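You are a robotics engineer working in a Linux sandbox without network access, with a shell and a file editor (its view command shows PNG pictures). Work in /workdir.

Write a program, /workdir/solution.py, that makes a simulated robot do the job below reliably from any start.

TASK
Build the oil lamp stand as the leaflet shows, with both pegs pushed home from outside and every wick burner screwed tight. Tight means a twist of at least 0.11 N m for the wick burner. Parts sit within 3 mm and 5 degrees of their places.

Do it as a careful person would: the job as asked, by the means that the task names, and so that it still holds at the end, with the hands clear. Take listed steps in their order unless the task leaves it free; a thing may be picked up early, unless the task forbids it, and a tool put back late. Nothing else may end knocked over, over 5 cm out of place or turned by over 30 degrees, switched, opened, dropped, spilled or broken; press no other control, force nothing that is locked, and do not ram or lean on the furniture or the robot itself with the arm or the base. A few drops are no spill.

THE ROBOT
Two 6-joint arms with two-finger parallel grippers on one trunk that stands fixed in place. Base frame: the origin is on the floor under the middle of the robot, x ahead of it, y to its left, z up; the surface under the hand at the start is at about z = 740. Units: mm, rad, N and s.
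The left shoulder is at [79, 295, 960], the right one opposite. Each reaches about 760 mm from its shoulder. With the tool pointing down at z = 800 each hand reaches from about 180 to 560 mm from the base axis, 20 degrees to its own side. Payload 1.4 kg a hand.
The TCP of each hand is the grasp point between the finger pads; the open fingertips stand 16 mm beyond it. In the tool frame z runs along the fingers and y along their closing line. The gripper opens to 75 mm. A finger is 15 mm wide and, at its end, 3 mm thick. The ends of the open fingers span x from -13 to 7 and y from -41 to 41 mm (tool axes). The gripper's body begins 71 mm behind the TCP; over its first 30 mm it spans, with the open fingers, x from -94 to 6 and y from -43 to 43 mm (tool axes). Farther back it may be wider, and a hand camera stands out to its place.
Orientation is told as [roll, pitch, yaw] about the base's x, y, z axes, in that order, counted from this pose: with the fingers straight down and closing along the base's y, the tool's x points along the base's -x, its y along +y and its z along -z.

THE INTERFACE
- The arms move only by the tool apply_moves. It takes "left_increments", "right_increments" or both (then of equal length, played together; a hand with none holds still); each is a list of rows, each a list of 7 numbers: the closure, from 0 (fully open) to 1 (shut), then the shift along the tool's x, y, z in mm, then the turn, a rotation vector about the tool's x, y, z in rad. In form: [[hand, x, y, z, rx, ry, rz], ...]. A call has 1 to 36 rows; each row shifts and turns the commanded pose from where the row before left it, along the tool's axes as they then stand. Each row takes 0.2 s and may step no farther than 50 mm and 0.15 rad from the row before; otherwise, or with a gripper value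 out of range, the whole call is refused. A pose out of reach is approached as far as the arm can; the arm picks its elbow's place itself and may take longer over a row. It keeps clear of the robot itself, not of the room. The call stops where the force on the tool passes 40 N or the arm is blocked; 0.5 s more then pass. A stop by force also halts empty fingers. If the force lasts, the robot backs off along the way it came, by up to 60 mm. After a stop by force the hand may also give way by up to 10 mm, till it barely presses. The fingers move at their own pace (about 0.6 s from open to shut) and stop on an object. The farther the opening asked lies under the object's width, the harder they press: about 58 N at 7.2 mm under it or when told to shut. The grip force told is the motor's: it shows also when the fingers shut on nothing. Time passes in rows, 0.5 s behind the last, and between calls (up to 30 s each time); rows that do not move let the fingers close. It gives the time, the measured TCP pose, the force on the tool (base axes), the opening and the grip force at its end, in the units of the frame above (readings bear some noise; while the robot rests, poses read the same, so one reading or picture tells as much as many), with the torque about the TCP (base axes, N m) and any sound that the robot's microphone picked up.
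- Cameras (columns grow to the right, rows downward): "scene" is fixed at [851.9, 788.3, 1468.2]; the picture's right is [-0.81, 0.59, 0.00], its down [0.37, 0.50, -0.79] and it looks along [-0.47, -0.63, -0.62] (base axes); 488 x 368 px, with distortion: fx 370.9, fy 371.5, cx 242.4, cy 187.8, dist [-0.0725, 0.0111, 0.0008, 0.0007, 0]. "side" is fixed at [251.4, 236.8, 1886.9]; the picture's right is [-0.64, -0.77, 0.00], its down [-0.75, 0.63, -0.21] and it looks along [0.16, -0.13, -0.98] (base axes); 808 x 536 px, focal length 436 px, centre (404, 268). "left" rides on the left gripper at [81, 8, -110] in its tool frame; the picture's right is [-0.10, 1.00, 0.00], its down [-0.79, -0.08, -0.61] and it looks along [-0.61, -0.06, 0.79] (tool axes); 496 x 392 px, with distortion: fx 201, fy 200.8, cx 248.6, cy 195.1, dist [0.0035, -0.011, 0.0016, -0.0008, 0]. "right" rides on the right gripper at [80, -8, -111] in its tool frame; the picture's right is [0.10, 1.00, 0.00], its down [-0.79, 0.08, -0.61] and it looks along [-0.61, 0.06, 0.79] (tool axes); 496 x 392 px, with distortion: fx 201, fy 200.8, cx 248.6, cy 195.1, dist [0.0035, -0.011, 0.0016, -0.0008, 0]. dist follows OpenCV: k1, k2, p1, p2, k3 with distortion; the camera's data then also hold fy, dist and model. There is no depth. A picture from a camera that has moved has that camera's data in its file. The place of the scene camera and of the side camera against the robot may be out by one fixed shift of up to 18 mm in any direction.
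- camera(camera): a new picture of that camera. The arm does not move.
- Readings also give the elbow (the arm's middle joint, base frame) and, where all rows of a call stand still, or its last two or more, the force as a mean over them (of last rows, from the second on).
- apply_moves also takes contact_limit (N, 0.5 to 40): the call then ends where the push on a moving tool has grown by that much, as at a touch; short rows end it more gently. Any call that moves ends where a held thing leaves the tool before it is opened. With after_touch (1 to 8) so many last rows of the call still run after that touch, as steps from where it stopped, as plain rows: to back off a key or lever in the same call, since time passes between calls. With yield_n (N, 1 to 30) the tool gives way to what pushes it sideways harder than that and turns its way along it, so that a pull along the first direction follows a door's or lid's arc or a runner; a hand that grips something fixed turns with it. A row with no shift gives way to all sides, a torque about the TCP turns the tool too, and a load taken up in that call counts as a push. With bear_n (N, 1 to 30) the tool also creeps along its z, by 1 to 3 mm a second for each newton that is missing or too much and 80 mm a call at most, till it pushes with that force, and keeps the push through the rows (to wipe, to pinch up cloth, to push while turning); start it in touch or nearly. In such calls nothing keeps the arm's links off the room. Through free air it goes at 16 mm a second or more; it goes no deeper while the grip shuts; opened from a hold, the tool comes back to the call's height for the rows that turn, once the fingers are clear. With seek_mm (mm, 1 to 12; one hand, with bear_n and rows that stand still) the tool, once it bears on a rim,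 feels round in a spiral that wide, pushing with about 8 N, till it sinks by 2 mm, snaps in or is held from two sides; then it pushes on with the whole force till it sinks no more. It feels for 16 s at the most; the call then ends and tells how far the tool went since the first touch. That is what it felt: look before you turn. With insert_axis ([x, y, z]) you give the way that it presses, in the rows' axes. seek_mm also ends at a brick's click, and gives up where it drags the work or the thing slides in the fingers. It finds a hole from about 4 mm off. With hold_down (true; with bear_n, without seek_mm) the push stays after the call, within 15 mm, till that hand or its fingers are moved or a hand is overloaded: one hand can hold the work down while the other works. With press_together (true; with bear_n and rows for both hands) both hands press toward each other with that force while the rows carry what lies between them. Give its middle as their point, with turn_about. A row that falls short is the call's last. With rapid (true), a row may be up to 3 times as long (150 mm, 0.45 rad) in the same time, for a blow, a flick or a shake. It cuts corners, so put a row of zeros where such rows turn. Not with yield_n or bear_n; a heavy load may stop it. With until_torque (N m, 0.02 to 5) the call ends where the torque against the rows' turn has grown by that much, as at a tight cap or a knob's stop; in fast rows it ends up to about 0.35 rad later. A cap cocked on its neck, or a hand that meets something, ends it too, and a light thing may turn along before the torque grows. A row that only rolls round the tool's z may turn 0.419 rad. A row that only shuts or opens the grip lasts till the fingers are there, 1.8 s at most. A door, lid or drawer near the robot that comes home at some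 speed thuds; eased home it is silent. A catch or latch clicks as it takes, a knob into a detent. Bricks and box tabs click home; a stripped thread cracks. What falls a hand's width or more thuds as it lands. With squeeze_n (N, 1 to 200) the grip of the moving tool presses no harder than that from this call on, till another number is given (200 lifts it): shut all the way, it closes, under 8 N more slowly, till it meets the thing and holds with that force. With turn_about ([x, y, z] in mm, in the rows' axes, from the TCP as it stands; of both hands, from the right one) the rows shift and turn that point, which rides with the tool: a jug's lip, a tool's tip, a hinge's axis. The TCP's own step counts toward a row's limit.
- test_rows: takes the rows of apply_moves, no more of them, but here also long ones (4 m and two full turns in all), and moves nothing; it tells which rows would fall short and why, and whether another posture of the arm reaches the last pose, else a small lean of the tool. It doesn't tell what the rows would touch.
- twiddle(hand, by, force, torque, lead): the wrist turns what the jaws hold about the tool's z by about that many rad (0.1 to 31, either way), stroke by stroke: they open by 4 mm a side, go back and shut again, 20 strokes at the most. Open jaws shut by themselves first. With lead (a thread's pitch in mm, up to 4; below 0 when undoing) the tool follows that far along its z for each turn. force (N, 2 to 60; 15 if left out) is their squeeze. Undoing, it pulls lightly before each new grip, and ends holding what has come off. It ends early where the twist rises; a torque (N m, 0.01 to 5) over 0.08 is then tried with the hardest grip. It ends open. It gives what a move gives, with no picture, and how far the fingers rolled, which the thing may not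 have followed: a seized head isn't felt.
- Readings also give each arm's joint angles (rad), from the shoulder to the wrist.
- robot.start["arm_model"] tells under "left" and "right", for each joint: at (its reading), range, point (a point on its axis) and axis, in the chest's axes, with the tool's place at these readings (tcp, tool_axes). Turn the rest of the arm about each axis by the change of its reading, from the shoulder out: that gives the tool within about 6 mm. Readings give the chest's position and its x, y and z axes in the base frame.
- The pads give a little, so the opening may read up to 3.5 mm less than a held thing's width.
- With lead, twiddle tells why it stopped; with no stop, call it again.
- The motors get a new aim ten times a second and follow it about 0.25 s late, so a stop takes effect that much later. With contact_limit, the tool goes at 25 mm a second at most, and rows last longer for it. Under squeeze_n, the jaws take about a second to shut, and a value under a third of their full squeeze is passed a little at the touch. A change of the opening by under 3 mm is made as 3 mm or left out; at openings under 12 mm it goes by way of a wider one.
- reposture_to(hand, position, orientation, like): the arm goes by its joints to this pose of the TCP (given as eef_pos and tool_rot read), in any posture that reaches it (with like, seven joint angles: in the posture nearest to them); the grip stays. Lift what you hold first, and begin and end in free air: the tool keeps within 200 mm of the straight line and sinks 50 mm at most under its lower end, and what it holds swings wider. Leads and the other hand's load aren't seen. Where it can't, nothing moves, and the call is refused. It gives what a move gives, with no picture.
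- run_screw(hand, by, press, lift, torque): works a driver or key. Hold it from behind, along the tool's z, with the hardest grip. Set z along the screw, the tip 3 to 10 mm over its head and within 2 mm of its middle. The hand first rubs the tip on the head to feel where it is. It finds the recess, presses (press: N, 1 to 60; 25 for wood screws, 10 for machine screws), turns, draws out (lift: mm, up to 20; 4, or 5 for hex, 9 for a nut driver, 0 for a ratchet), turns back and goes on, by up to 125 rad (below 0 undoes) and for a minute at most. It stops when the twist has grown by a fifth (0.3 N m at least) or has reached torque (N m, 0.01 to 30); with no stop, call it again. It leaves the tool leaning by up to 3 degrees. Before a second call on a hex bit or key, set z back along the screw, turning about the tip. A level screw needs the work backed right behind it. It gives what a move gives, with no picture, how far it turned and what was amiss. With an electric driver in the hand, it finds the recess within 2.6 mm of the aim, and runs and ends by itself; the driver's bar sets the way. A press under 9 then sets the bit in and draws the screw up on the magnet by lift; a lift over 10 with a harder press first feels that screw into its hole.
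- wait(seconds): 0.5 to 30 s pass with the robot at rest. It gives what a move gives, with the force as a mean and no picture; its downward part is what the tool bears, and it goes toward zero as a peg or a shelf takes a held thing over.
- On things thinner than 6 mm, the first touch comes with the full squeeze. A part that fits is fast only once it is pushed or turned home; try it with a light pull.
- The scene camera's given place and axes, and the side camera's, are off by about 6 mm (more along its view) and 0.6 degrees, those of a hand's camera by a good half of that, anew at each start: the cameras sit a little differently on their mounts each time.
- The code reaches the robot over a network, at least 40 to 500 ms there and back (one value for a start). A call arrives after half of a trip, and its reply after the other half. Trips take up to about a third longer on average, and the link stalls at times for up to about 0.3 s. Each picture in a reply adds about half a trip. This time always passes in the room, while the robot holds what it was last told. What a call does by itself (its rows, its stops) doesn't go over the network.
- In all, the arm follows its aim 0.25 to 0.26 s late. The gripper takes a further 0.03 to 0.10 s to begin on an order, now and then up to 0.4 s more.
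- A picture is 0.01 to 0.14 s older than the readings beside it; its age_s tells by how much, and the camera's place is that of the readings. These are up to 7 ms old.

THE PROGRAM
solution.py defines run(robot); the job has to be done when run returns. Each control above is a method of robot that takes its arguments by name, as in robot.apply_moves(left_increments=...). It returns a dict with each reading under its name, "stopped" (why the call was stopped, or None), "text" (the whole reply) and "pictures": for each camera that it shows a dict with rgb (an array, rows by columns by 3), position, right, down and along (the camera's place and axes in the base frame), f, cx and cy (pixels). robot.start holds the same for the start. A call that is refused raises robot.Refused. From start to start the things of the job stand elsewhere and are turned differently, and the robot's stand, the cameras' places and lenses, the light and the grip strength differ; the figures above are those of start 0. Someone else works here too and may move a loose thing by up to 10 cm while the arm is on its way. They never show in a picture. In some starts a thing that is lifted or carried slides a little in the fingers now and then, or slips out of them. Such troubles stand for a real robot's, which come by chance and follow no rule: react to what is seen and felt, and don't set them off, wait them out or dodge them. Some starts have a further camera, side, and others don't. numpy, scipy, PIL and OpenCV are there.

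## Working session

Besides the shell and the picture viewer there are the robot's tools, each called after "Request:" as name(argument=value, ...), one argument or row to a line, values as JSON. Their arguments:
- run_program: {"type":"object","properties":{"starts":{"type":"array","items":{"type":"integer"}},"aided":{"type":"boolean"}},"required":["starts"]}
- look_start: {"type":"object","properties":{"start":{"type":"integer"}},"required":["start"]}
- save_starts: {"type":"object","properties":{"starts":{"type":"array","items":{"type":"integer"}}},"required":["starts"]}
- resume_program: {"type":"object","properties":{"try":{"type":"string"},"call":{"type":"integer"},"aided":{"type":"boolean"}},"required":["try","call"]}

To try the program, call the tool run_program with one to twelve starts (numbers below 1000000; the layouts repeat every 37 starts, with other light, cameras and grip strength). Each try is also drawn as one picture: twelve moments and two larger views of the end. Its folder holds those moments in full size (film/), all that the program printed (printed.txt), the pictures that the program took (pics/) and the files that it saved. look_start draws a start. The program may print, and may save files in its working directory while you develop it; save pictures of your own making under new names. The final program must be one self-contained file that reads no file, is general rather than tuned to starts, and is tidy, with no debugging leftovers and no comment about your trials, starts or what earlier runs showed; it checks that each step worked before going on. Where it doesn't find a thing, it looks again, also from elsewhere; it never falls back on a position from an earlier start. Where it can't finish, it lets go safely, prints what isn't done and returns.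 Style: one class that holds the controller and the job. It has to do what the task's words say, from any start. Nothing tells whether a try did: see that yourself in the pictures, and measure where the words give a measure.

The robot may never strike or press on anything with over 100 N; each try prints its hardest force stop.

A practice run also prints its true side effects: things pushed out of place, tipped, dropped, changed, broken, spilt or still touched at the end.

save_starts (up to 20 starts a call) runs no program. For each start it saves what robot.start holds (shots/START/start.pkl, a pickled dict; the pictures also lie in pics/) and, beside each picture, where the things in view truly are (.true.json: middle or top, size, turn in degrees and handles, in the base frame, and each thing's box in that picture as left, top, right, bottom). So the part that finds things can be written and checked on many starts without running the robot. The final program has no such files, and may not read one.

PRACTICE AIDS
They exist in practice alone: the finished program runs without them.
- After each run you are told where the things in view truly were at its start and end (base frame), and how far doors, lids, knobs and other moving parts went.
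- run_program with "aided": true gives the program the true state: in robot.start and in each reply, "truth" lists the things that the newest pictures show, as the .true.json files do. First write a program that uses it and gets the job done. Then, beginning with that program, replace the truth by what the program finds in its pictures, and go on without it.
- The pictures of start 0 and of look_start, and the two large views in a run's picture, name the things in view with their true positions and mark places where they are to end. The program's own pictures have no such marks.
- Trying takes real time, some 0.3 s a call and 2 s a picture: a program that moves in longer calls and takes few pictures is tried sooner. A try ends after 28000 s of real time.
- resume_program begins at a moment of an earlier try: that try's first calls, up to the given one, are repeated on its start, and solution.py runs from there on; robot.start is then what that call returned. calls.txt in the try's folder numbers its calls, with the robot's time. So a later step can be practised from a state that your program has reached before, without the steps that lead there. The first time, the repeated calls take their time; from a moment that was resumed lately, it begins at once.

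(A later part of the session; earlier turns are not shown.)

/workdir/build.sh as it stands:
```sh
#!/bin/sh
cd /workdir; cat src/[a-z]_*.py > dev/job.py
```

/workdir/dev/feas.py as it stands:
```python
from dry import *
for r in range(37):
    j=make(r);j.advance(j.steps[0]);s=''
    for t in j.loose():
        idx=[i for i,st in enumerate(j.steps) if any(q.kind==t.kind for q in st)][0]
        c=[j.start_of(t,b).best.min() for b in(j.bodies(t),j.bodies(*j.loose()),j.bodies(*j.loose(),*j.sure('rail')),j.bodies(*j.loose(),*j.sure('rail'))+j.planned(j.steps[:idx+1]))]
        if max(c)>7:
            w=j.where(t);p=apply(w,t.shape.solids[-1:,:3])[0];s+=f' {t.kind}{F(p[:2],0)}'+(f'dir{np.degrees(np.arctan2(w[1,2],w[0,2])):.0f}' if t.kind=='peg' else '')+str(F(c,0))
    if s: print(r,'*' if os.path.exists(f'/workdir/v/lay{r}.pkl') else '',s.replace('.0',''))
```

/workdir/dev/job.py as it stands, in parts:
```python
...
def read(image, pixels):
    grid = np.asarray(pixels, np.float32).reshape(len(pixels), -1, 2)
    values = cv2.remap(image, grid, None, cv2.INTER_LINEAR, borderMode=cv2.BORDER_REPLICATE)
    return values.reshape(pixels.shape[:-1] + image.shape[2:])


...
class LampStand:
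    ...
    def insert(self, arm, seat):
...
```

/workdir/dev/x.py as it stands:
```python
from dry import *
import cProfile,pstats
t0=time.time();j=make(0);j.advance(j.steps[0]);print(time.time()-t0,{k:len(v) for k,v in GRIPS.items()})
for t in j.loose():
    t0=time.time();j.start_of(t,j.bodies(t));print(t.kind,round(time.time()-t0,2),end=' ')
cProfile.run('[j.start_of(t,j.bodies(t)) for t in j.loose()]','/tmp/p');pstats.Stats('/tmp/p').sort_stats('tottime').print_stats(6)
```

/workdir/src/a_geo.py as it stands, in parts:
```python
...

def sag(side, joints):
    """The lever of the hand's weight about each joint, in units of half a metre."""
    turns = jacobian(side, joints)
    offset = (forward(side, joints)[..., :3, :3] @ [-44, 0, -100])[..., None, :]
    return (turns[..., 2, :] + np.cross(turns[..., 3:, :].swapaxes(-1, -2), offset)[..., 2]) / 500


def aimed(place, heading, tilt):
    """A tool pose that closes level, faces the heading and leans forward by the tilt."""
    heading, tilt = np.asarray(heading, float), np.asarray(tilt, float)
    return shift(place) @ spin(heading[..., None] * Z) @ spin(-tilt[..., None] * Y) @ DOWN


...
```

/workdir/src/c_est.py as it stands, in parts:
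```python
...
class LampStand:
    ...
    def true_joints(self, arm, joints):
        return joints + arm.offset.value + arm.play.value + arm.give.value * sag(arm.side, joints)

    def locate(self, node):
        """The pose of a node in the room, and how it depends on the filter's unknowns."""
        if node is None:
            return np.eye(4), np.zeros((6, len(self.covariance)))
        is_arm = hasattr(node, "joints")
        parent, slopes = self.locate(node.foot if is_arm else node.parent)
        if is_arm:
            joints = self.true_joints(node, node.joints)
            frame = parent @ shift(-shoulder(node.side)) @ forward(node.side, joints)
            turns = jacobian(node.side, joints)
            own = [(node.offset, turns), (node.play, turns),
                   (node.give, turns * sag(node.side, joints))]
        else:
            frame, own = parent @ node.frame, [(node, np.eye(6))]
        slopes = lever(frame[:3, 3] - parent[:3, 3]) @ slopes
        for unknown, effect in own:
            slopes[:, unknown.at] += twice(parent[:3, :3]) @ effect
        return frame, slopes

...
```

```bash
cd /workdir; cp dev/job.py /tmp/oldjob.py; python - <<'E'
p='src/a_geo.py';s=open(p).read()
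old=s[s.index("def sag("):s.index("def aimed(")]
new='''def sag(joints):
    """The lever of the hand's weight about each joint, in units of half a metre."""
    _, lift, elbow, wrist, roll, _ = np.moveaxis(joints, -1, 0)
    pitch = lift + elbow + wrist - np.pi
    hand = (74 + 66 * np.sin(roll)) * np.sin(pitch)
    fore = hand - 245 * np.sin(lift + elbow) + 60 * np.cos(lift + elbow)
    return np.stack([0 * lift, fore - 264 * np.sin(lift), fore, hand,
                     -66 * np.cos(pitch) * np.cos(roll), 0 * lift], -1) / 500


'''
open(p,'w').write(s.replace(old,new))
for p in('src/c_est.py',):
    s=open(p).read();s=s.replace("sag(arm.side, joints)","sag(joints)").replace("sag(node.side, joints)","sag(joints)");open(p,'w').write(s)
E
./build.sh; cd dev; export OMP_NUM_THREADS=1; python -c "
import sys;sys.path.insert(0,'/tmp')
import oldjob,job,numpy as np
q=np.random.uniform(job.LOWEST,job.HIGHEST,(100,6))
print([abs(oldjob.sag(s,q)-job.sag(q)).max() for s in(1,-1)])"; timeout 200 python x.py | cut -c1-300 | grep -v '^$'
```

```text
[np.float64(0.0005984132208242676), np.float64(0.0005984132208242676)]
0.10390758514404297 {'rail': 152, 'post': 130, 'peg': 400, 'green': 128, 'burner': 80, 'chimney': 120, 'finial': 908, 'yellow': 128, 'push': 13}
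post 0.04 post 0.03 yellow 0.14 yellow 0.17 finial 0.04 green 0.04 green 0.11 chimney 0.04 chimney 0.1 chimney 0.14 chimney 0.03 burner 0.06 burner 0.07 burner 0.07 burner 0.08 peg 0.06 peg 0.06 Thu Dec 31 00:22:17 2026    /tmp/p
         155180 function calls (154857 primitive calls) in 1.343 seconds
   Ordered by: internal time
   List reduced from 132 to 6 due to restriction <6>
   ncalls  tottime  percall  cumtime  percall filename:lineno(function)
      215    0.678    0.003    0.684    0.003 /workdir/dev/job.py:332(distance)
      215    0.164    0.001    0.164    0.001 {built-in method scipy.ndimage._nd_image.geometric_transform}
      283    0.053    0.000    0.062    0.000 /workdir/dev/job.py:165(sag)
      894    0.053    0.000    0.053    0.000 /workdir/dev/job.py:61(apply)
      249    0.050    0.000    0.106    0.000 /workdir/dev/job.py:45(spin)
       34    0.044    0.001    0.114    0.003 /workdir/dev/job.py:147(backward)
```

```bash
cd /workdir/dev; export OMP_NUM_THREADS=1; sed -i 's/for r in range(37)/for r in eval(sys.argv[1])/' feas.py; python feas.py "range(0,19)" > /tmp/a.txt & python feas.py "range(19,37)" > /tmp/b.txt; wait; cat /tmp/a.txt /tmp/b.txt
```

```text
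0   chimney[762, -261][inf, inf, inf, inf]
1 *  peg[224, -153]dir-88[inf, 2, 2, 2]
7 *  yellow[664, 17][inf, 3, 3, 3]
8   peg[172, 213]dir85[inf, inf, inf, inf] peg[194, -30]dir-51[inf, 4, 4, 4]
11 *  burner[172, -56][inf, inf, 4, inf]
26 *  yellow[712, -33][inf, inf, inf, inf] post[709, -99][inf, 4, 4, 4]
31   post[673, -93][1, 1, 1, inf] finial[669, 51][1, 1, 1, inf]
35   post[625, -192][inf, inf, inf, inf]
36 *  yellow[766, -355][inf, 4, 4, 4] green[672, -66][2, 2, 2, inf]
```

```bash
cd /workdir; ls runs/024_start27 runs/025_start38 | head -40; cat runs/024_start27/calls.txt | tail -3; ls runs/024_start27/*.json runs/024_start27/*.txt; df -h /workdir | tail -1; du -sh runs
```

```text
runs/024_start27:
calls.txt
ck_finin.pkl
film
film.png
fin_d.png
finial_h.png
pics
printed.txt
solution.py

runs/025_start38:
calls.txt
film
film.png
log.pkl
pics
printed.txt
solution.py
start.pkl
574 1116.1 s apply_moves
575 1117.1 s reposture_to
576 1117.4 s camera
runs/024_start27/calls.txt
runs/024_start27/printed.txt
/dev/vda        252G  2.3G   79G   3% /
698M	runsls: cannot access 'runs/024_start27/*.json': No such file or directory
```

```bash
cd /workdir && ls && wc -l src/*.py dev/*.py
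```

```text
__pycache__
build.sh
dev
kin0.py
mont.py
pics
runs
shots
solution.py
src
st.py
start0
v
   471 src/a_geo.py
   302 src/b_see.py
   381 src/c_est.py
   223 src/d_mov.py
   345 src/e_grip.py
   393 src/f_job.py
    59 dev/ba.py
    43 dev/cal.py
    24 dev/cal2.py
    37 dev/col.py
    17 dev/col2.py
   105 dev/dbg.py
    90 dev/dry.py
    34 dev/f1.py
     9 dev/feas.py
    19 dev/fit1.py
  2115 dev/job.py
    52 dev/kin.py
    11 dev/kp.py
    13 dev/pics.py
    24 dev/s1.py
    18 dev/s10.py
     9 dev/s11.py
    10 dev/s12.py
     9 dev/s13.py
    15 dev/s14.py
    21 dev/s2.py
    14 dev/s3.py
     7 dev/s4.py
    12 dev/s5.py
     7 dev/s6.py
     7 dev/s7.py
    19 dev/s8.py
    17 dev/s9.py
     8 dev/show.py
    16 dev/t.py
    23 dev/t1.py
    44 dev/t2.py
    21 dev/t3.py
    12 dev/t4.py
    21 dev/t5.py
    22 dev/tri.py
   179 dev/vis0.py
     6 dev/x.py
    17 dev/y.py
  5301 total
```

```bash
cd /workdir && cat src/a_geo.py
```

```text
"""Builds the oil lamp stand of the leaflet with two arms and their hand cameras.

Edge models of the parts are fitted to every picture. One Kalman filter holds the
poses of all parts and the errors of both arms, so that a held part can be brought
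over its seat by sight. Units are mm, rad, N and s; poses are 4 x 4 matrices.
"""
import contextlib
import itertools
from types import SimpleNamespace as Record

import cv2
import numpy as np
from scipy import ndimage
from scipy.linalg import block_diag
from scipy.optimize import linear_sum_assignment
from scipy.sparse import csgraph
from scipy.spatial.transform import Rotation

X, Y, Z = np.eye(3)
TABLE = 740.0
CLOTH = 2.3  # what is seen of the table lies this far above what carries the parts


# ---------------------------------------------------------------- rigid motion

def unit(vector):
    return vector / np.maximum(np.linalg.norm(vector, axis=-1, keepdims=True), 1e-9)


def skew(vector):
    return np.tensordot(vector, np.cross(np.eye(3)[:, None], np.eye(3)), 1).swapaxes(-1, -2)


def pose(rotation=np.eye(3), place=(0, 0, 0)):
    place = np.asarray(place, float)
    result = np.zeros(np.broadcast_shapes(rotation.shape[:-2], place.shape[:-1]) + (4, 4))
    result[..., :3, :3], result[..., :3, 3], result[..., 3, 3] = rotation, place, 1
    return result


def shift(place):
    return pose(place=place)


def spin(vector):
    vector = np.asarray(vector, float)
    angle = np.linalg.norm(vector, axis=-1)[..., None, None]
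    cross = skew(unit(vector))
    return pose(np.eye(3) + np.sin(angle) * cross + (1 - np.cos(angle)) * cross @ cross)


def turns(count):
    return spin(np.arange(count)[:, None] * 2 * np.pi / count * Z)


def inverse(frame):
    back = frame[..., :3, :3].swapaxes(-1, -2)
    return pose(back, -(back @ frame[..., :3, 3:])[..., 0])


def apply(frame, points):
    return points @ frame[..., :3, :3].swapaxes(-1, -2) + frame[..., None, :3, 3]


def nudged(frame, step):
    """The frame shifted by step[:3] and turned about its own origin by step[3:]."""
    return pose(spin(step[..., 3:])[..., :3, :3] @ frame[..., :3, :3],
                frame[..., :3, 3] + step[..., :3])


def difference(frame, origin):
    """The step that takes origin to frame."""
    turn = Rotation.from_matrix(frame[:3, :3] @ origin[:3, :3].T).as_rotvec()
    return np.r_[frame[:3, 3] - origin[:3, 3], turn]


def between(start, end):
    """Poses on the straight way from one pose to another, without the first."""
    step = difference(end, start)
    count = int(np.linalg.norm(step * [1, 1, 1, 200, 200, 200]) / 8) + 2
    return nudged(start, np.linspace(0, 1, count)[1:, None] * step)


def lever(offset):
    """Maps a step of one frame to the step of a frame that rides on it at this offset."""
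    result = np.eye(6)
    result[:3, 3:] = -skew(offset)
    return result


def twice(rotation):
    return np.kron(np.eye(2), rotation)


def spread(along, about):
    """A covariance from the standard deviations of a shift and of a turn."""
    return np.diag(np.r_[np.broadcast_to(along, 3), np.broadcast_to(about, 3)] ** 2.0)


def ramp(value, low, high):
    return np.clip((value - low) / (high - low), 0, 1)


# ---------------------------------------------------------------- the arms

DOWN = spin(np.pi * Y)
SQUARE = np.array([0, 0, 0.5, 0.5, 0.5, 0]) * np.pi  # posture in which the next two are given
PIVOTS = np.array([[0, 0, -41], [20, 0, 0], [20, 0, 264], [265, 0, 324], [265, 0, 250],
                   [265, 0, 214.7]])
TOOL = shift([221, 0, 83.7]) @ DOWN
LOWEST = np.array([-2.583, -1.536, 0.035, -1.536, 0.035, -2.059])
HIGHEST = np.array([3.019, 2.059, 3.054, 1.536, 3.107, 2.059])
STIFFNESS = np.array([80, 80, 80, 10, 10, 10]) * 1e3  # N mm for one radian
STICTION = np.array([6, 20, 18, 14, 10, 11]) * 1e-3  # lag that friction leaves in each joint
SWEEP = np.array([450, 450, 400, 250, 200, 130])  # about how far the hand goes for one radian
OPENING = 75.0


def shoulder(side):
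    return np.array([60.0, 300.0 * side, 960.0])


def joint_axes(side):
    return np.array([-side * Z, Y, Y, Y, side * X, side * Z])


def links(side, joints):
    """How each of the six links is displaced from the square posture."""
    turns = shift(PIVOTS) @ spin((joints - SQUARE)[..., None] * joint_axes(side)) @ shift(-PIVOTS)
    frames = [shift(shoulder(side))]
    for index in range(6):
        frames.append(frames[-1] @ turns[..., index, :, :])
    return np.stack(frames[1:], -3)


def forward(side, joints):
    return links(side, joints)[..., 5, :, :] @ TOOL


def jacobian(side, joints):
    frames = links(side, joints)
    axes = (frames[..., :3, :3] @ joint_axes(side)[..., None])[..., 0]
    reach = (frames[..., 5:, :, :] @ TOOL)[..., :3, 3] - apply(frames, PIVOTS[:, None])[..., 0, :]
    return np.concatenate([np.cross(axes, reach), axes], -1).swapaxes(-1, -2)


def backward(side, tool):
    """Joint angles for tool poses; NaN where the arm is too short."""
    wrist = apply(tool, np.array([[-44, 0, -166.3]]))[..., 0, :] - shoulder(side)
    swing = np.arctan2(wrist[..., 1], wrist[..., 0])
    hand = spin(-swing[..., None] * Z) @ tool @ DOWN
    pitch = np.arctan2(hand[..., 0, 2], hand[..., 2, 2])
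    out = np.hypot(wrist[..., 0], wrist[..., 1]) - 20 + 74 * np.sin(pitch)
    up = wrist[..., 2] + 74 * np.cos(pitch)
    upper, fore = 264.0, np.hypot(245, 60)
    cosine = (out ** 2 + up ** 2 - upper ** 2 - fore ** 2) / (2 * upper * fore)
    bend = np.arccos(np.where(np.abs(cosine) < 1, cosine, np.nan))
    lift = np.arctan2(out, up) - np.arctan2(fore * np.sin(bend), upper + fore * np.cos(bend))
    elbow = bend + np.arctan2(60, 245)
    return np.stack([-side * swing, lift, elbow, pitch - lift - elbow + np.pi,
                     np.pi / 2 - side * np.arcsin(np.clip(hand[..., 1, 2], -1, 1)),
                     side * np.arctan2(hand[..., 1, 0], hand[..., 1, 1])], -1)


def sag(joints):
    """The lever of the hand's weight about each joint, in units of half a metre."""
    _, lift, elbow, wrist, roll, _ = np.moveaxis(joints, -1, 0)
    pitch = lift + elbow + wrist - np.pi
    hand = (74 + 66 * np.sin(roll)) * np.sin(pitch)
    fore = hand - 245 * np.sin(lift + elbow) + 60 * np.cos(lift + elbow)
    return np.stack([0 * lift, fore - 264 * np.sin(lift), fore, hand,
                     -66 * np.cos(pitch) * np.cos(roll), 0 * lift], -1) / 500


def aimed(place, heading, tilt):
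    """A tool pose that closes level, faces the heading and leans forward by the tilt."""
    heading, tilt = np.asarray(heading, float), np.asarray(tilt, float)
    return shift(place) @ spin(heading[..., None] * Z) @ spin(-tilt[..., None] * Y) @ DOWN


def rows_between(tools):
    """The shifts and turns, in the tool's axes, from each of these poses to the next."""
    steps = inverse(tools[:-1]) @ tools[1:]
    return np.column_stack([steps[:, :3, 3], Rotation.from_matrix(steps[:, :3, :3]).as_rotvec()])


# ---------------------------------------------------------------- shapes

OUTLINE, RIM, CREASE, SHEET = range(4)


def edge_rows(points, along, first, second, sort):
    """Samples of an edge: place, direction, the normals of its two faces, and its sort."""
    return np.column_stack([*(np.broadcast_to(part, points.shape)
                              for part in (points, along, first, second)),
                            np.full(len(points), sort)])


def line(start, end, first, second, sort=OUTLINE):
    start, end = np.asarray(start, float), np.asarray(end, float)
    length = np.linalg.norm(end - start)
    points = start + np.linspace(1, length - 1, max(2, int(length / 2)))[:, None] * unit(end - start)
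    return Record(edges=edge_rows(points, unit(end - start), first, second, sort))


def ring(centre, radius, normal, sort=OUTLINE, arc=(0, 2 * np.pi), slope=0.0):
    count = int(max(16, radius * (arc[1] - arc[0]) / 2))
    first = X if abs(normal[2]) > 0.5 else Z
    angles = np.linspace(*arc, count, endpoint=False)[:, None]
    out = np.cos(angles) * first + np.sin(angles) * np.cross(normal, first)
    return Record(edges=edge_rows(centre + radius * out, np.cross(normal, out),
                                  unit(normal + slope * out), out * np.sign(radius), sort))


def block(length, width, low, high, foot=True):
    half, centre = np.array([length, width, high - low]) / 2, (low + high) / 2 * Z
    edges = []
    for along, first, second in ((X, Y, Z), (Y, X, Z), (Z, X, Y)):
        for one, two in itertools.product((first, -first), (second, -second)):
            middle = centre + half * (one + two)
            if foot or two[2] >= 0:
                edges.append(line(middle - half * along, middle + half * along, one, two).edges)
    return Record(edges=np.concatenate(edges), solid=np.r_[centre, half, 0],
                  hulls=[centre + half * np.array(list(itertools.product((-1, 1), repeat=3)))])


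def drum(radius, low, high, foot=True, slope=0.0):
    rings = [ring(high * Z, radius, Z, slope=slope)] + [ring(low * Z, radius, -Z)] * foot
    return Record(edges=np.concatenate([each.edges for each in rings]), wall=(radius, low, high),
                  solid=np.r_[(low + high) / 2 * Z, radius, radius, (high - low) / 2, 1],
                  hulls=[apply(turns(12), np.array([[radius, 0, low], [radius, 0, high]])).reshape(-1, 3)])


def slot(centre, length, width):
    half = np.array([length, width, 0]) / 2
    sides = [line(centre + half * (out - along), centre + half * (out + along), Z, out, RIM)
             for out, along in ((X, Y), (-X, Y), (Y, X), (-Y, X))]
    return Record(edges=np.concatenate([each.edges for each in sides]))


def crescent(half=2.0):
    arcs = [ring(height * Z + half * face, radius, face, arc=arc) for face in (Y, -Y)
            for height, radius, arc in ((161.5, 22, (0.9, 5.4)), (169, -16.5, (-1.9, 1.9)))]
    corners = np.array([arc.edges[np.linspace(0, len(arc.edges) - 1, 7).astype(int), :3] for arc in arcs[:2]])
    slices = [corners[:, at:at + 2].reshape(4, 3) for at in range(6)]
    return Record(edges=np.concatenate([each.edges for each in arcs]), solid=np.r_[158 * Z, 22, half, 19, 0],
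                  hulls=[np.concatenate([each, each * [1, -1, 1]]) for each in slices])


def shape(colour, *pieces):
    edges = np.concatenate([piece.edges for piece in pieces])
    solids = np.array([piece.solid for piece in pieces if hasattr(piece, "solid")])
    cells = np.floor(edges[:, :3] / 6)
    return Record(colour=colour, edges=edges, solids=solids,
                  hulls=[hull for piece in pieces for hull in getattr(piece, "hulls", [])],
                  walls=[piece.wall for piece in pieces if hasattr(piece, "wall")],
                  skin=edges[np.unique(cells, axis=0, return_index=True)[1], :3])


POST_AT = 178.0
LAMPS_AT = {-125.0: "green", -48.0: "yellow", 48.0: "yellow", 125.0: "green"}
LAMP = drum(22, 0, 41.5), drum(9, 41.5, 52, foot=False)
SHAPES = {
    "base": shape("walnut", block(420, 100, 0, 30),
                  *(slot(x * X + 30 * Z, 24.8, 36.6) for x in (-POST_AT, POST_AT))),
    "rail": shape("beech", block(404, 56, 0, 18), ring(18 * Z, 7.2, Z, RIM),
                  *(slot(x * X + 18 * Z, 20.8, 22.8) for x in (-POST_AT, POST_AT)),
                  *(ring(x * X + 18 * Z, 22.8, Z, RIM) for x in LAMPS_AT)),
    "post": shape("walnut", block(24, 36, 0, 70), block(20, 22, 70, 112, foot=False),
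                  *(ring(10 * out + 96.3 * Z, 4.2, out, RIM) for out in (X, -X))),
    "peg": shape("beech", drum(4, 0, 30), block(16, 16, 30, 52)),
    "green": shape("green", *LAMP),
    "yellow": shape("yellow", *LAMP),
    "burner": shape("yellow", drum(15, 0, 13.6, slope=0.3), drum(3.2, 20, 35, foot=False)),
    "chimney": shape("glass", drum(19, 0, 62)),
    "finial": shape("warm", drum(7, 0, 128), crescent()),
}

ROUND = ("green", "yellow", "burner", "chimney")
COUNTS = {"base": 1, "rail": 1, "post": 2, "finial": 1, "green": 2, "yellow": 2, "burner": 4, "peg": 2,
          "chimney": 4}

# One finger in the tool frame, with y counted from its gripping face.
FINGER = np.array([[-75, 0, -60], [-34.9, 1, -20.6], [-19.2, 0, -2.2], [-7.9, -0.4, 9.2],
                   [6, -0.4, 10.3], [6, 2.1, 9.8], [6, 6.4, -15.2], [5.8, 15.6, -36.3],
                   [7, 22.9, -57.7], [7.3, 22.6, -68.1], [-4, 19, -82], [-50, 19, -85]])


def on_fingers(points, gap):
    return [(points + gap / 2 * Y) * [1, side, 1] for side in (1, -1)]


def finger_shape(gap):
    edges = []
    for side, corners in zip((1, -1), on_fingers(FINGER, gap)):
        for index, out in ((1, -Y), (2, -Y), (4, Z), (5, Y), (6, Y), (7, Y), (8, Y)):
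            edges.append(line(corners[index], corners[index + 1], X, out * [1, side, 1], SHEET))
    return shape("black", *edges)


def finger_skin():
    """Points on the surface of one finger, as centres and radii."""
    heights, far, thick = np.array([[14.5, 6, -3, -11, -20, -30, -41, -54, -66],
                                    [-9, -13, -20, -27, -34, -42, -53, -70, -88],
                                    [3, 3.5, 4.5, 6, 9, 13, 17, 22, 23]])
    points = [(6 + (back - 6) * share, out * (wide * (1 - share) + 2.5 * share), z, 0)
              for z, back, wide in zip(heights, far, thick)
              for share in np.linspace(0, 1, 2 + int(-back / 14)) for out in (0, 1)]
    return np.array(points)


FINGER_SKIN = finger_skin()
# Balls that enclose the hand (tool frame) and the links (square posture): centre and radius.
HAND_BALLS = np.array([*itertools.product((-82, -56, -32, -6), (-29, -10, 10, 29), [-85], [16]),
                       *itertools.product([-44], [0], (-115, -145, -175), [37]),
                       *itertools.product((5, 30, 55), [0], [-138], [13]), (98, 0, -133, 27)])
LINK_BALLS = {1: np.array([[20, 0, 90, 50], [20, 0, 180, 50], [20, 0, 264, 55]]),
              2: np.array([[75, 0, 324, 45], [140, 0, 324, 42], [205, 0, 324, 42]]),
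              3: np.array([[265, 0, 324, 45], [265, 0, 270, 42], [335, 0, 250, 48]])}
TRUNK = [(shape("black", block(352, 800, 790, 868)), np.eye(4))]  # with the margin that the robot keeps


def solids_of(bodies):
    """The boxes and cylinders of (shape, pose) pairs, ready for ray and distance tests."""
    rows = [(frame, solid) for form, frame in bodies for solid in form.solids]
    frames = np.array([frame for frame, _ in rows]).reshape(-1, 4, 4)
    sizes = np.array([solid for _, solid in rows]).reshape(-1, 7)
    return Record(into=shift(-sizes[:, :3]) @ inverse(frames), half=sizes[:, None, 3:6],
                  round=sizes[:, 6] > 0)


def distance(points, solids):
    """Signed distance of each point from the nearest solid."""
    nearest, columns = np.full(len(points), 1e3, np.float32), np.ascontiguousarray(points.T, np.float32)
    for into, half, is_round in zip(np.float32(solids.into), np.float32(solids.half[:, 0]), solids.round):
        x, y, z = np.abs(into[:3, :3] @ columns + into[:3, 3:])
        x, y = (np.sqrt(x * x + y * y) - half[0], np.float32(-1e3)) if is_round else (x - half[0], y - half[1])
        z = z - half[2]
        outside = np.sqrt(np.maximum(x, 0) ** 2 + np.maximum(y, 0) ** 2 + np.maximum(z, 0) ** 2)
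        nearest = np.minimum(nearest, outside + np.minimum(np.maximum(np.maximum(x, y), z), 0))
    return nearest


def hidden(points, eye, solids):
    """Which points have a solid between them and the eye."""
    start = apply(solids.into, points)
    way = apply(solids.into, eye[None]) - start + 1e-9
    half = solids.half - 0.4
    one, two = (-half - start) / way, (half - start) / way
    enter, leave = np.minimum(one, two).max(-1), np.maximum(one, two).min(-1)
    flat = (way[..., :2] ** 2).sum(-1)
    middle = -(start[..., :2] * way[..., :2]).sum(-1) / flat
    chord = np.sqrt(np.maximum(
        middle ** 2 - ((start[..., :2] ** 2).sum(-1) - half[..., 0] ** 2) / flat, 0))
    chord[~solids.round] = np.inf
    enter, leave = np.maximum(enter, middle - chord), np.minimum(leave, middle + chord)
    return ((leave > np.maximum(enter, 0)) & (enter < 1)).any(0)


def visible_edges(form, eye):
    """Rows of place, direction, outward normal and sort for an eye in the shape's frame."""
    rows = form.edges
    sight = unit(eye - rows[:, :3])
    first, second = (sight * rows[:, 6:9]).sum(1), (sight * rows[:, 9:12]).sum(1)
    sort = rows[:, 12].copy()
    out = rows[:, 9:12] * np.where(sort == RIM, -1, 1)[:, None]
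    out += rows[:, 6:9] * (sort == OUTLINE)[:, None]
    keep = np.where(sort == RIM, first > 0.15, (np.maximum(first, second) > 0.02) | (sort == SHEET))
    crease = (sort == OUTLINE) & (first > 0) & (second > 0)
    keep &= ~(crease & (np.minimum(first, second) < 0.12))
    sort[crease], sort[sort == SHEET] = CREASE, OUTLINE
    result = [np.column_stack([rows[:, :6], out, sort])[keep]]
    for (radius, low, high), side in itertools.product(form.walls, (1, -1)):
        if np.hypot(*eye[:2]) > 1.2 * radius:
            angle = np.arctan2(eye[1], eye[0]) + side * np.arccos(radius / np.hypot(*eye[:2]))
            out = np.cos(angle) * X + np.sin(angle) * Y
            points = radius * out + np.arange(low + 1, high - 0.5, 2)[:, None] * Z
            result.append(np.column_stack([points, np.tile(np.r_[Z, out, OUTLINE], (len(points), 1))]))
    return np.concatenate(result)


# ---------------------------------------------------------------- grips

PINCH = np.array([-1, 0, 8])  # the point of the tool that takes hold
TILTS = np.radians([*range(-180, 180, 10), 45, 53, 56, 65])  # finer where the arm is stretched far


def hand_balls(gap):
    fingers = [np.column_stack([points, FINGER_SKIN[:, 3]]) for points in on_fingers(FINGER_SKIN[:, :3], gap)]
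    return np.concatenate([*fingers, HAND_BALLS])


def grips(kind, *families):
    """Tool poses that fit on a part, from rows of the closing line's frame, width, place and cost."""
    result, part = [], solids_of([(SHAPES[kind], np.eye(4))])
    for (turn, width, place, cost), tilt in itertools.product(families, TILTS):
        frame = shift(place) @ spin(np.radians(turn)) @ aimed((0, 0, 0), 0, tilt) @ shift(-PINCH)
        shut, wide = hand_balls(width + 1.5), hand_balls(min(width + 10, OPENING))
        balls = np.concatenate([shut, *(wide + [0, 0, -back, 2] for back in (0, 10, 20, 30))])
        if (distance(apply(frame, balls[:, :3]), part) > balls[:, 3]).all():
            result.append(Record(frame=frame, width=width, cost=cost))
    return result


def pushes():
    """Tool poses in which the shut fingertips touch the end of a peg."""
    result, peg, balls = [], solids_of([(SHAPES["peg"], np.eye(4))]), hand_balls(0)
    for tilt in range(-90, 91, 15):
        frame = aimed(52 * Z, 0, np.radians(tilt)) @ shift([-4 * np.sign(tilt), 0, -12])
        while (distance(apply(frame, balls[:, :3]), peg) < balls[:, 3]).any():
            frame = shift(0.5 * Z) @ frame
        result.append(Record(frame=frame, width=0, cost=abs(abs(tilt) - 60) / 30))
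    return result


GRIPS = {kind: grips(kind, *families) for kind, families in {
    "rail": [(heading * Z, 56, [-x, 0, 11], heading / 90 + (145 - x) / 50)
             for heading in (0, 180) for x in (145, 120, 95)],
    "post": [(0 * Z, 36, 48 * Z, 0), (90 * Z, 24, 48 * Z, 0),
             (0 * Z, 22, 88 * Z, 0.6), (90 * Z, 20, 88 * Z, 0.6)],
    "peg": [(0 * Z, 16, [x, 0, z], abs(x) / 5 + (z - 42) / 10) for x in (-3.5, -1.5, 1.5, 3.5) for z in (42, 47)]
           + [(turn * X, 52, [0, 2.5, 26], 3) for turn in (90, -90)],
    "green": [(0 * Z, 44, 24 * Z, 0), (0 * Z, 44, 32 * Z, 0.4), (0 * Z, 44, 40 * Z, 1.5), (0 * Z, 18, 52.5 * Z, 4)],
    "burner": [(0 * Z, 30, 10 * Z, 0), (0 * Z, 30, 12.5 * Z, 0.5)],
    "chimney": [(0 * Z, 38, 34 * Z, 0), (0 * Z, 38, 48 * Z, 0.4), (0 * Z, 38, 57 * Z, 1.5)],
    "finial": [(heading * Z, 14, z * Z, abs(z - 90) / 60) for heading in range(0, 180, 15) for z in (65, 90, 112)],
}.items()}
GRIPS["yellow"], GRIPS["push"] = GRIPS["green"], pushes()
# Far from the robot, the rail is taken by the wood between two of its recesses.
GRIPS["rail"] += [Record(frame=aimed([-86.5, 0, 17], heading, np.radians(tilt)) @ shift(-PINCH), width=36, cost=4)
                  for heading in (-np.pi / 2, np.pi / 2) for tilt in (15, 25, 35)]
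SYMMETRIES = {kind: turns(24 if kind in ROUND else 4 if kind in ("peg", "push") else 2)
              for kind in {*SHAPES, *GRIPS}}


def rests(kind):
    """The ways in which a part can stand or lie on a level top, about its middle."""
    lying = {"post": [(12, 0), (18, 90)], "peg": [(8, 0)], "green": [(22, 0)], "yellow": [(22, 0)],
             "burner": [(15, 0)], "chimney": [(19, 0)], "finial": [(7, 90)]}.get(kind, [])
    middle = SHAPES[kind].skin[:, 2].max() / 2
    poses = [shift(52 * Z) @ spin(np.pi * X) if kind == "peg" else np.eye(4)]
    poses += [shift(height * Z) @ spin(np.pi / 2 * Y) @ spin(np.radians(roll) * Z) @ shift(-middle * Z)
              for height, roll in lying]
    upright = turns(24)[:1 if kind in ROUND else 24 // len(SYMMETRIES[kind])]
    return [upright @ poses[0]] + [turns(16) @ each for each in poses[1:]]


RESTS = {kind: rests(kind) for kind in SHAPES}


def leaflet():
    """The seats of the parts, step by step.

    A seat is a frame on an earlier seat. A part that comes along the seat's z enters it
    at the height "rim", and the hand that brings it leaves it at the height "short".
    """
    def seat(kind, on, frame, rim, short=0.0):
        return Record(kind=kind, on=on, frame=frame, rim=rim, short=short, thing=None, done=False)

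    base = seat("base", None, np.eye(4), 0)
    posts = [seat("post", base, shift([end * POST_AT, 0, 8]), 22) for end in (-1, 1)]
    rail = seat("rail", base, shift(78 * Z), 42)
    pegs = [seat("peg", post, shift([-20 * end, 0, 96.3]) @ spin(end * np.pi / 2 * Y), 30, 12)
            for end, post in zip((-1, 1), posts)]
    lamps = [seat(colour, rail, shift([x, 0, 6]), 12) for x, colour in LAMPS_AT.items()]
    return [[base], posts, [rail], pegs, lamps,
            [seat("burner", lamp, shift(42.3 * Z), 9.7, 6.2) for lamp in lamps],
            [seat("chimney", lamp, shift(42 * Z), 14) for lamp in lamps],
            [seat("finial", rail, shift(6 * Z), 12)]]
```

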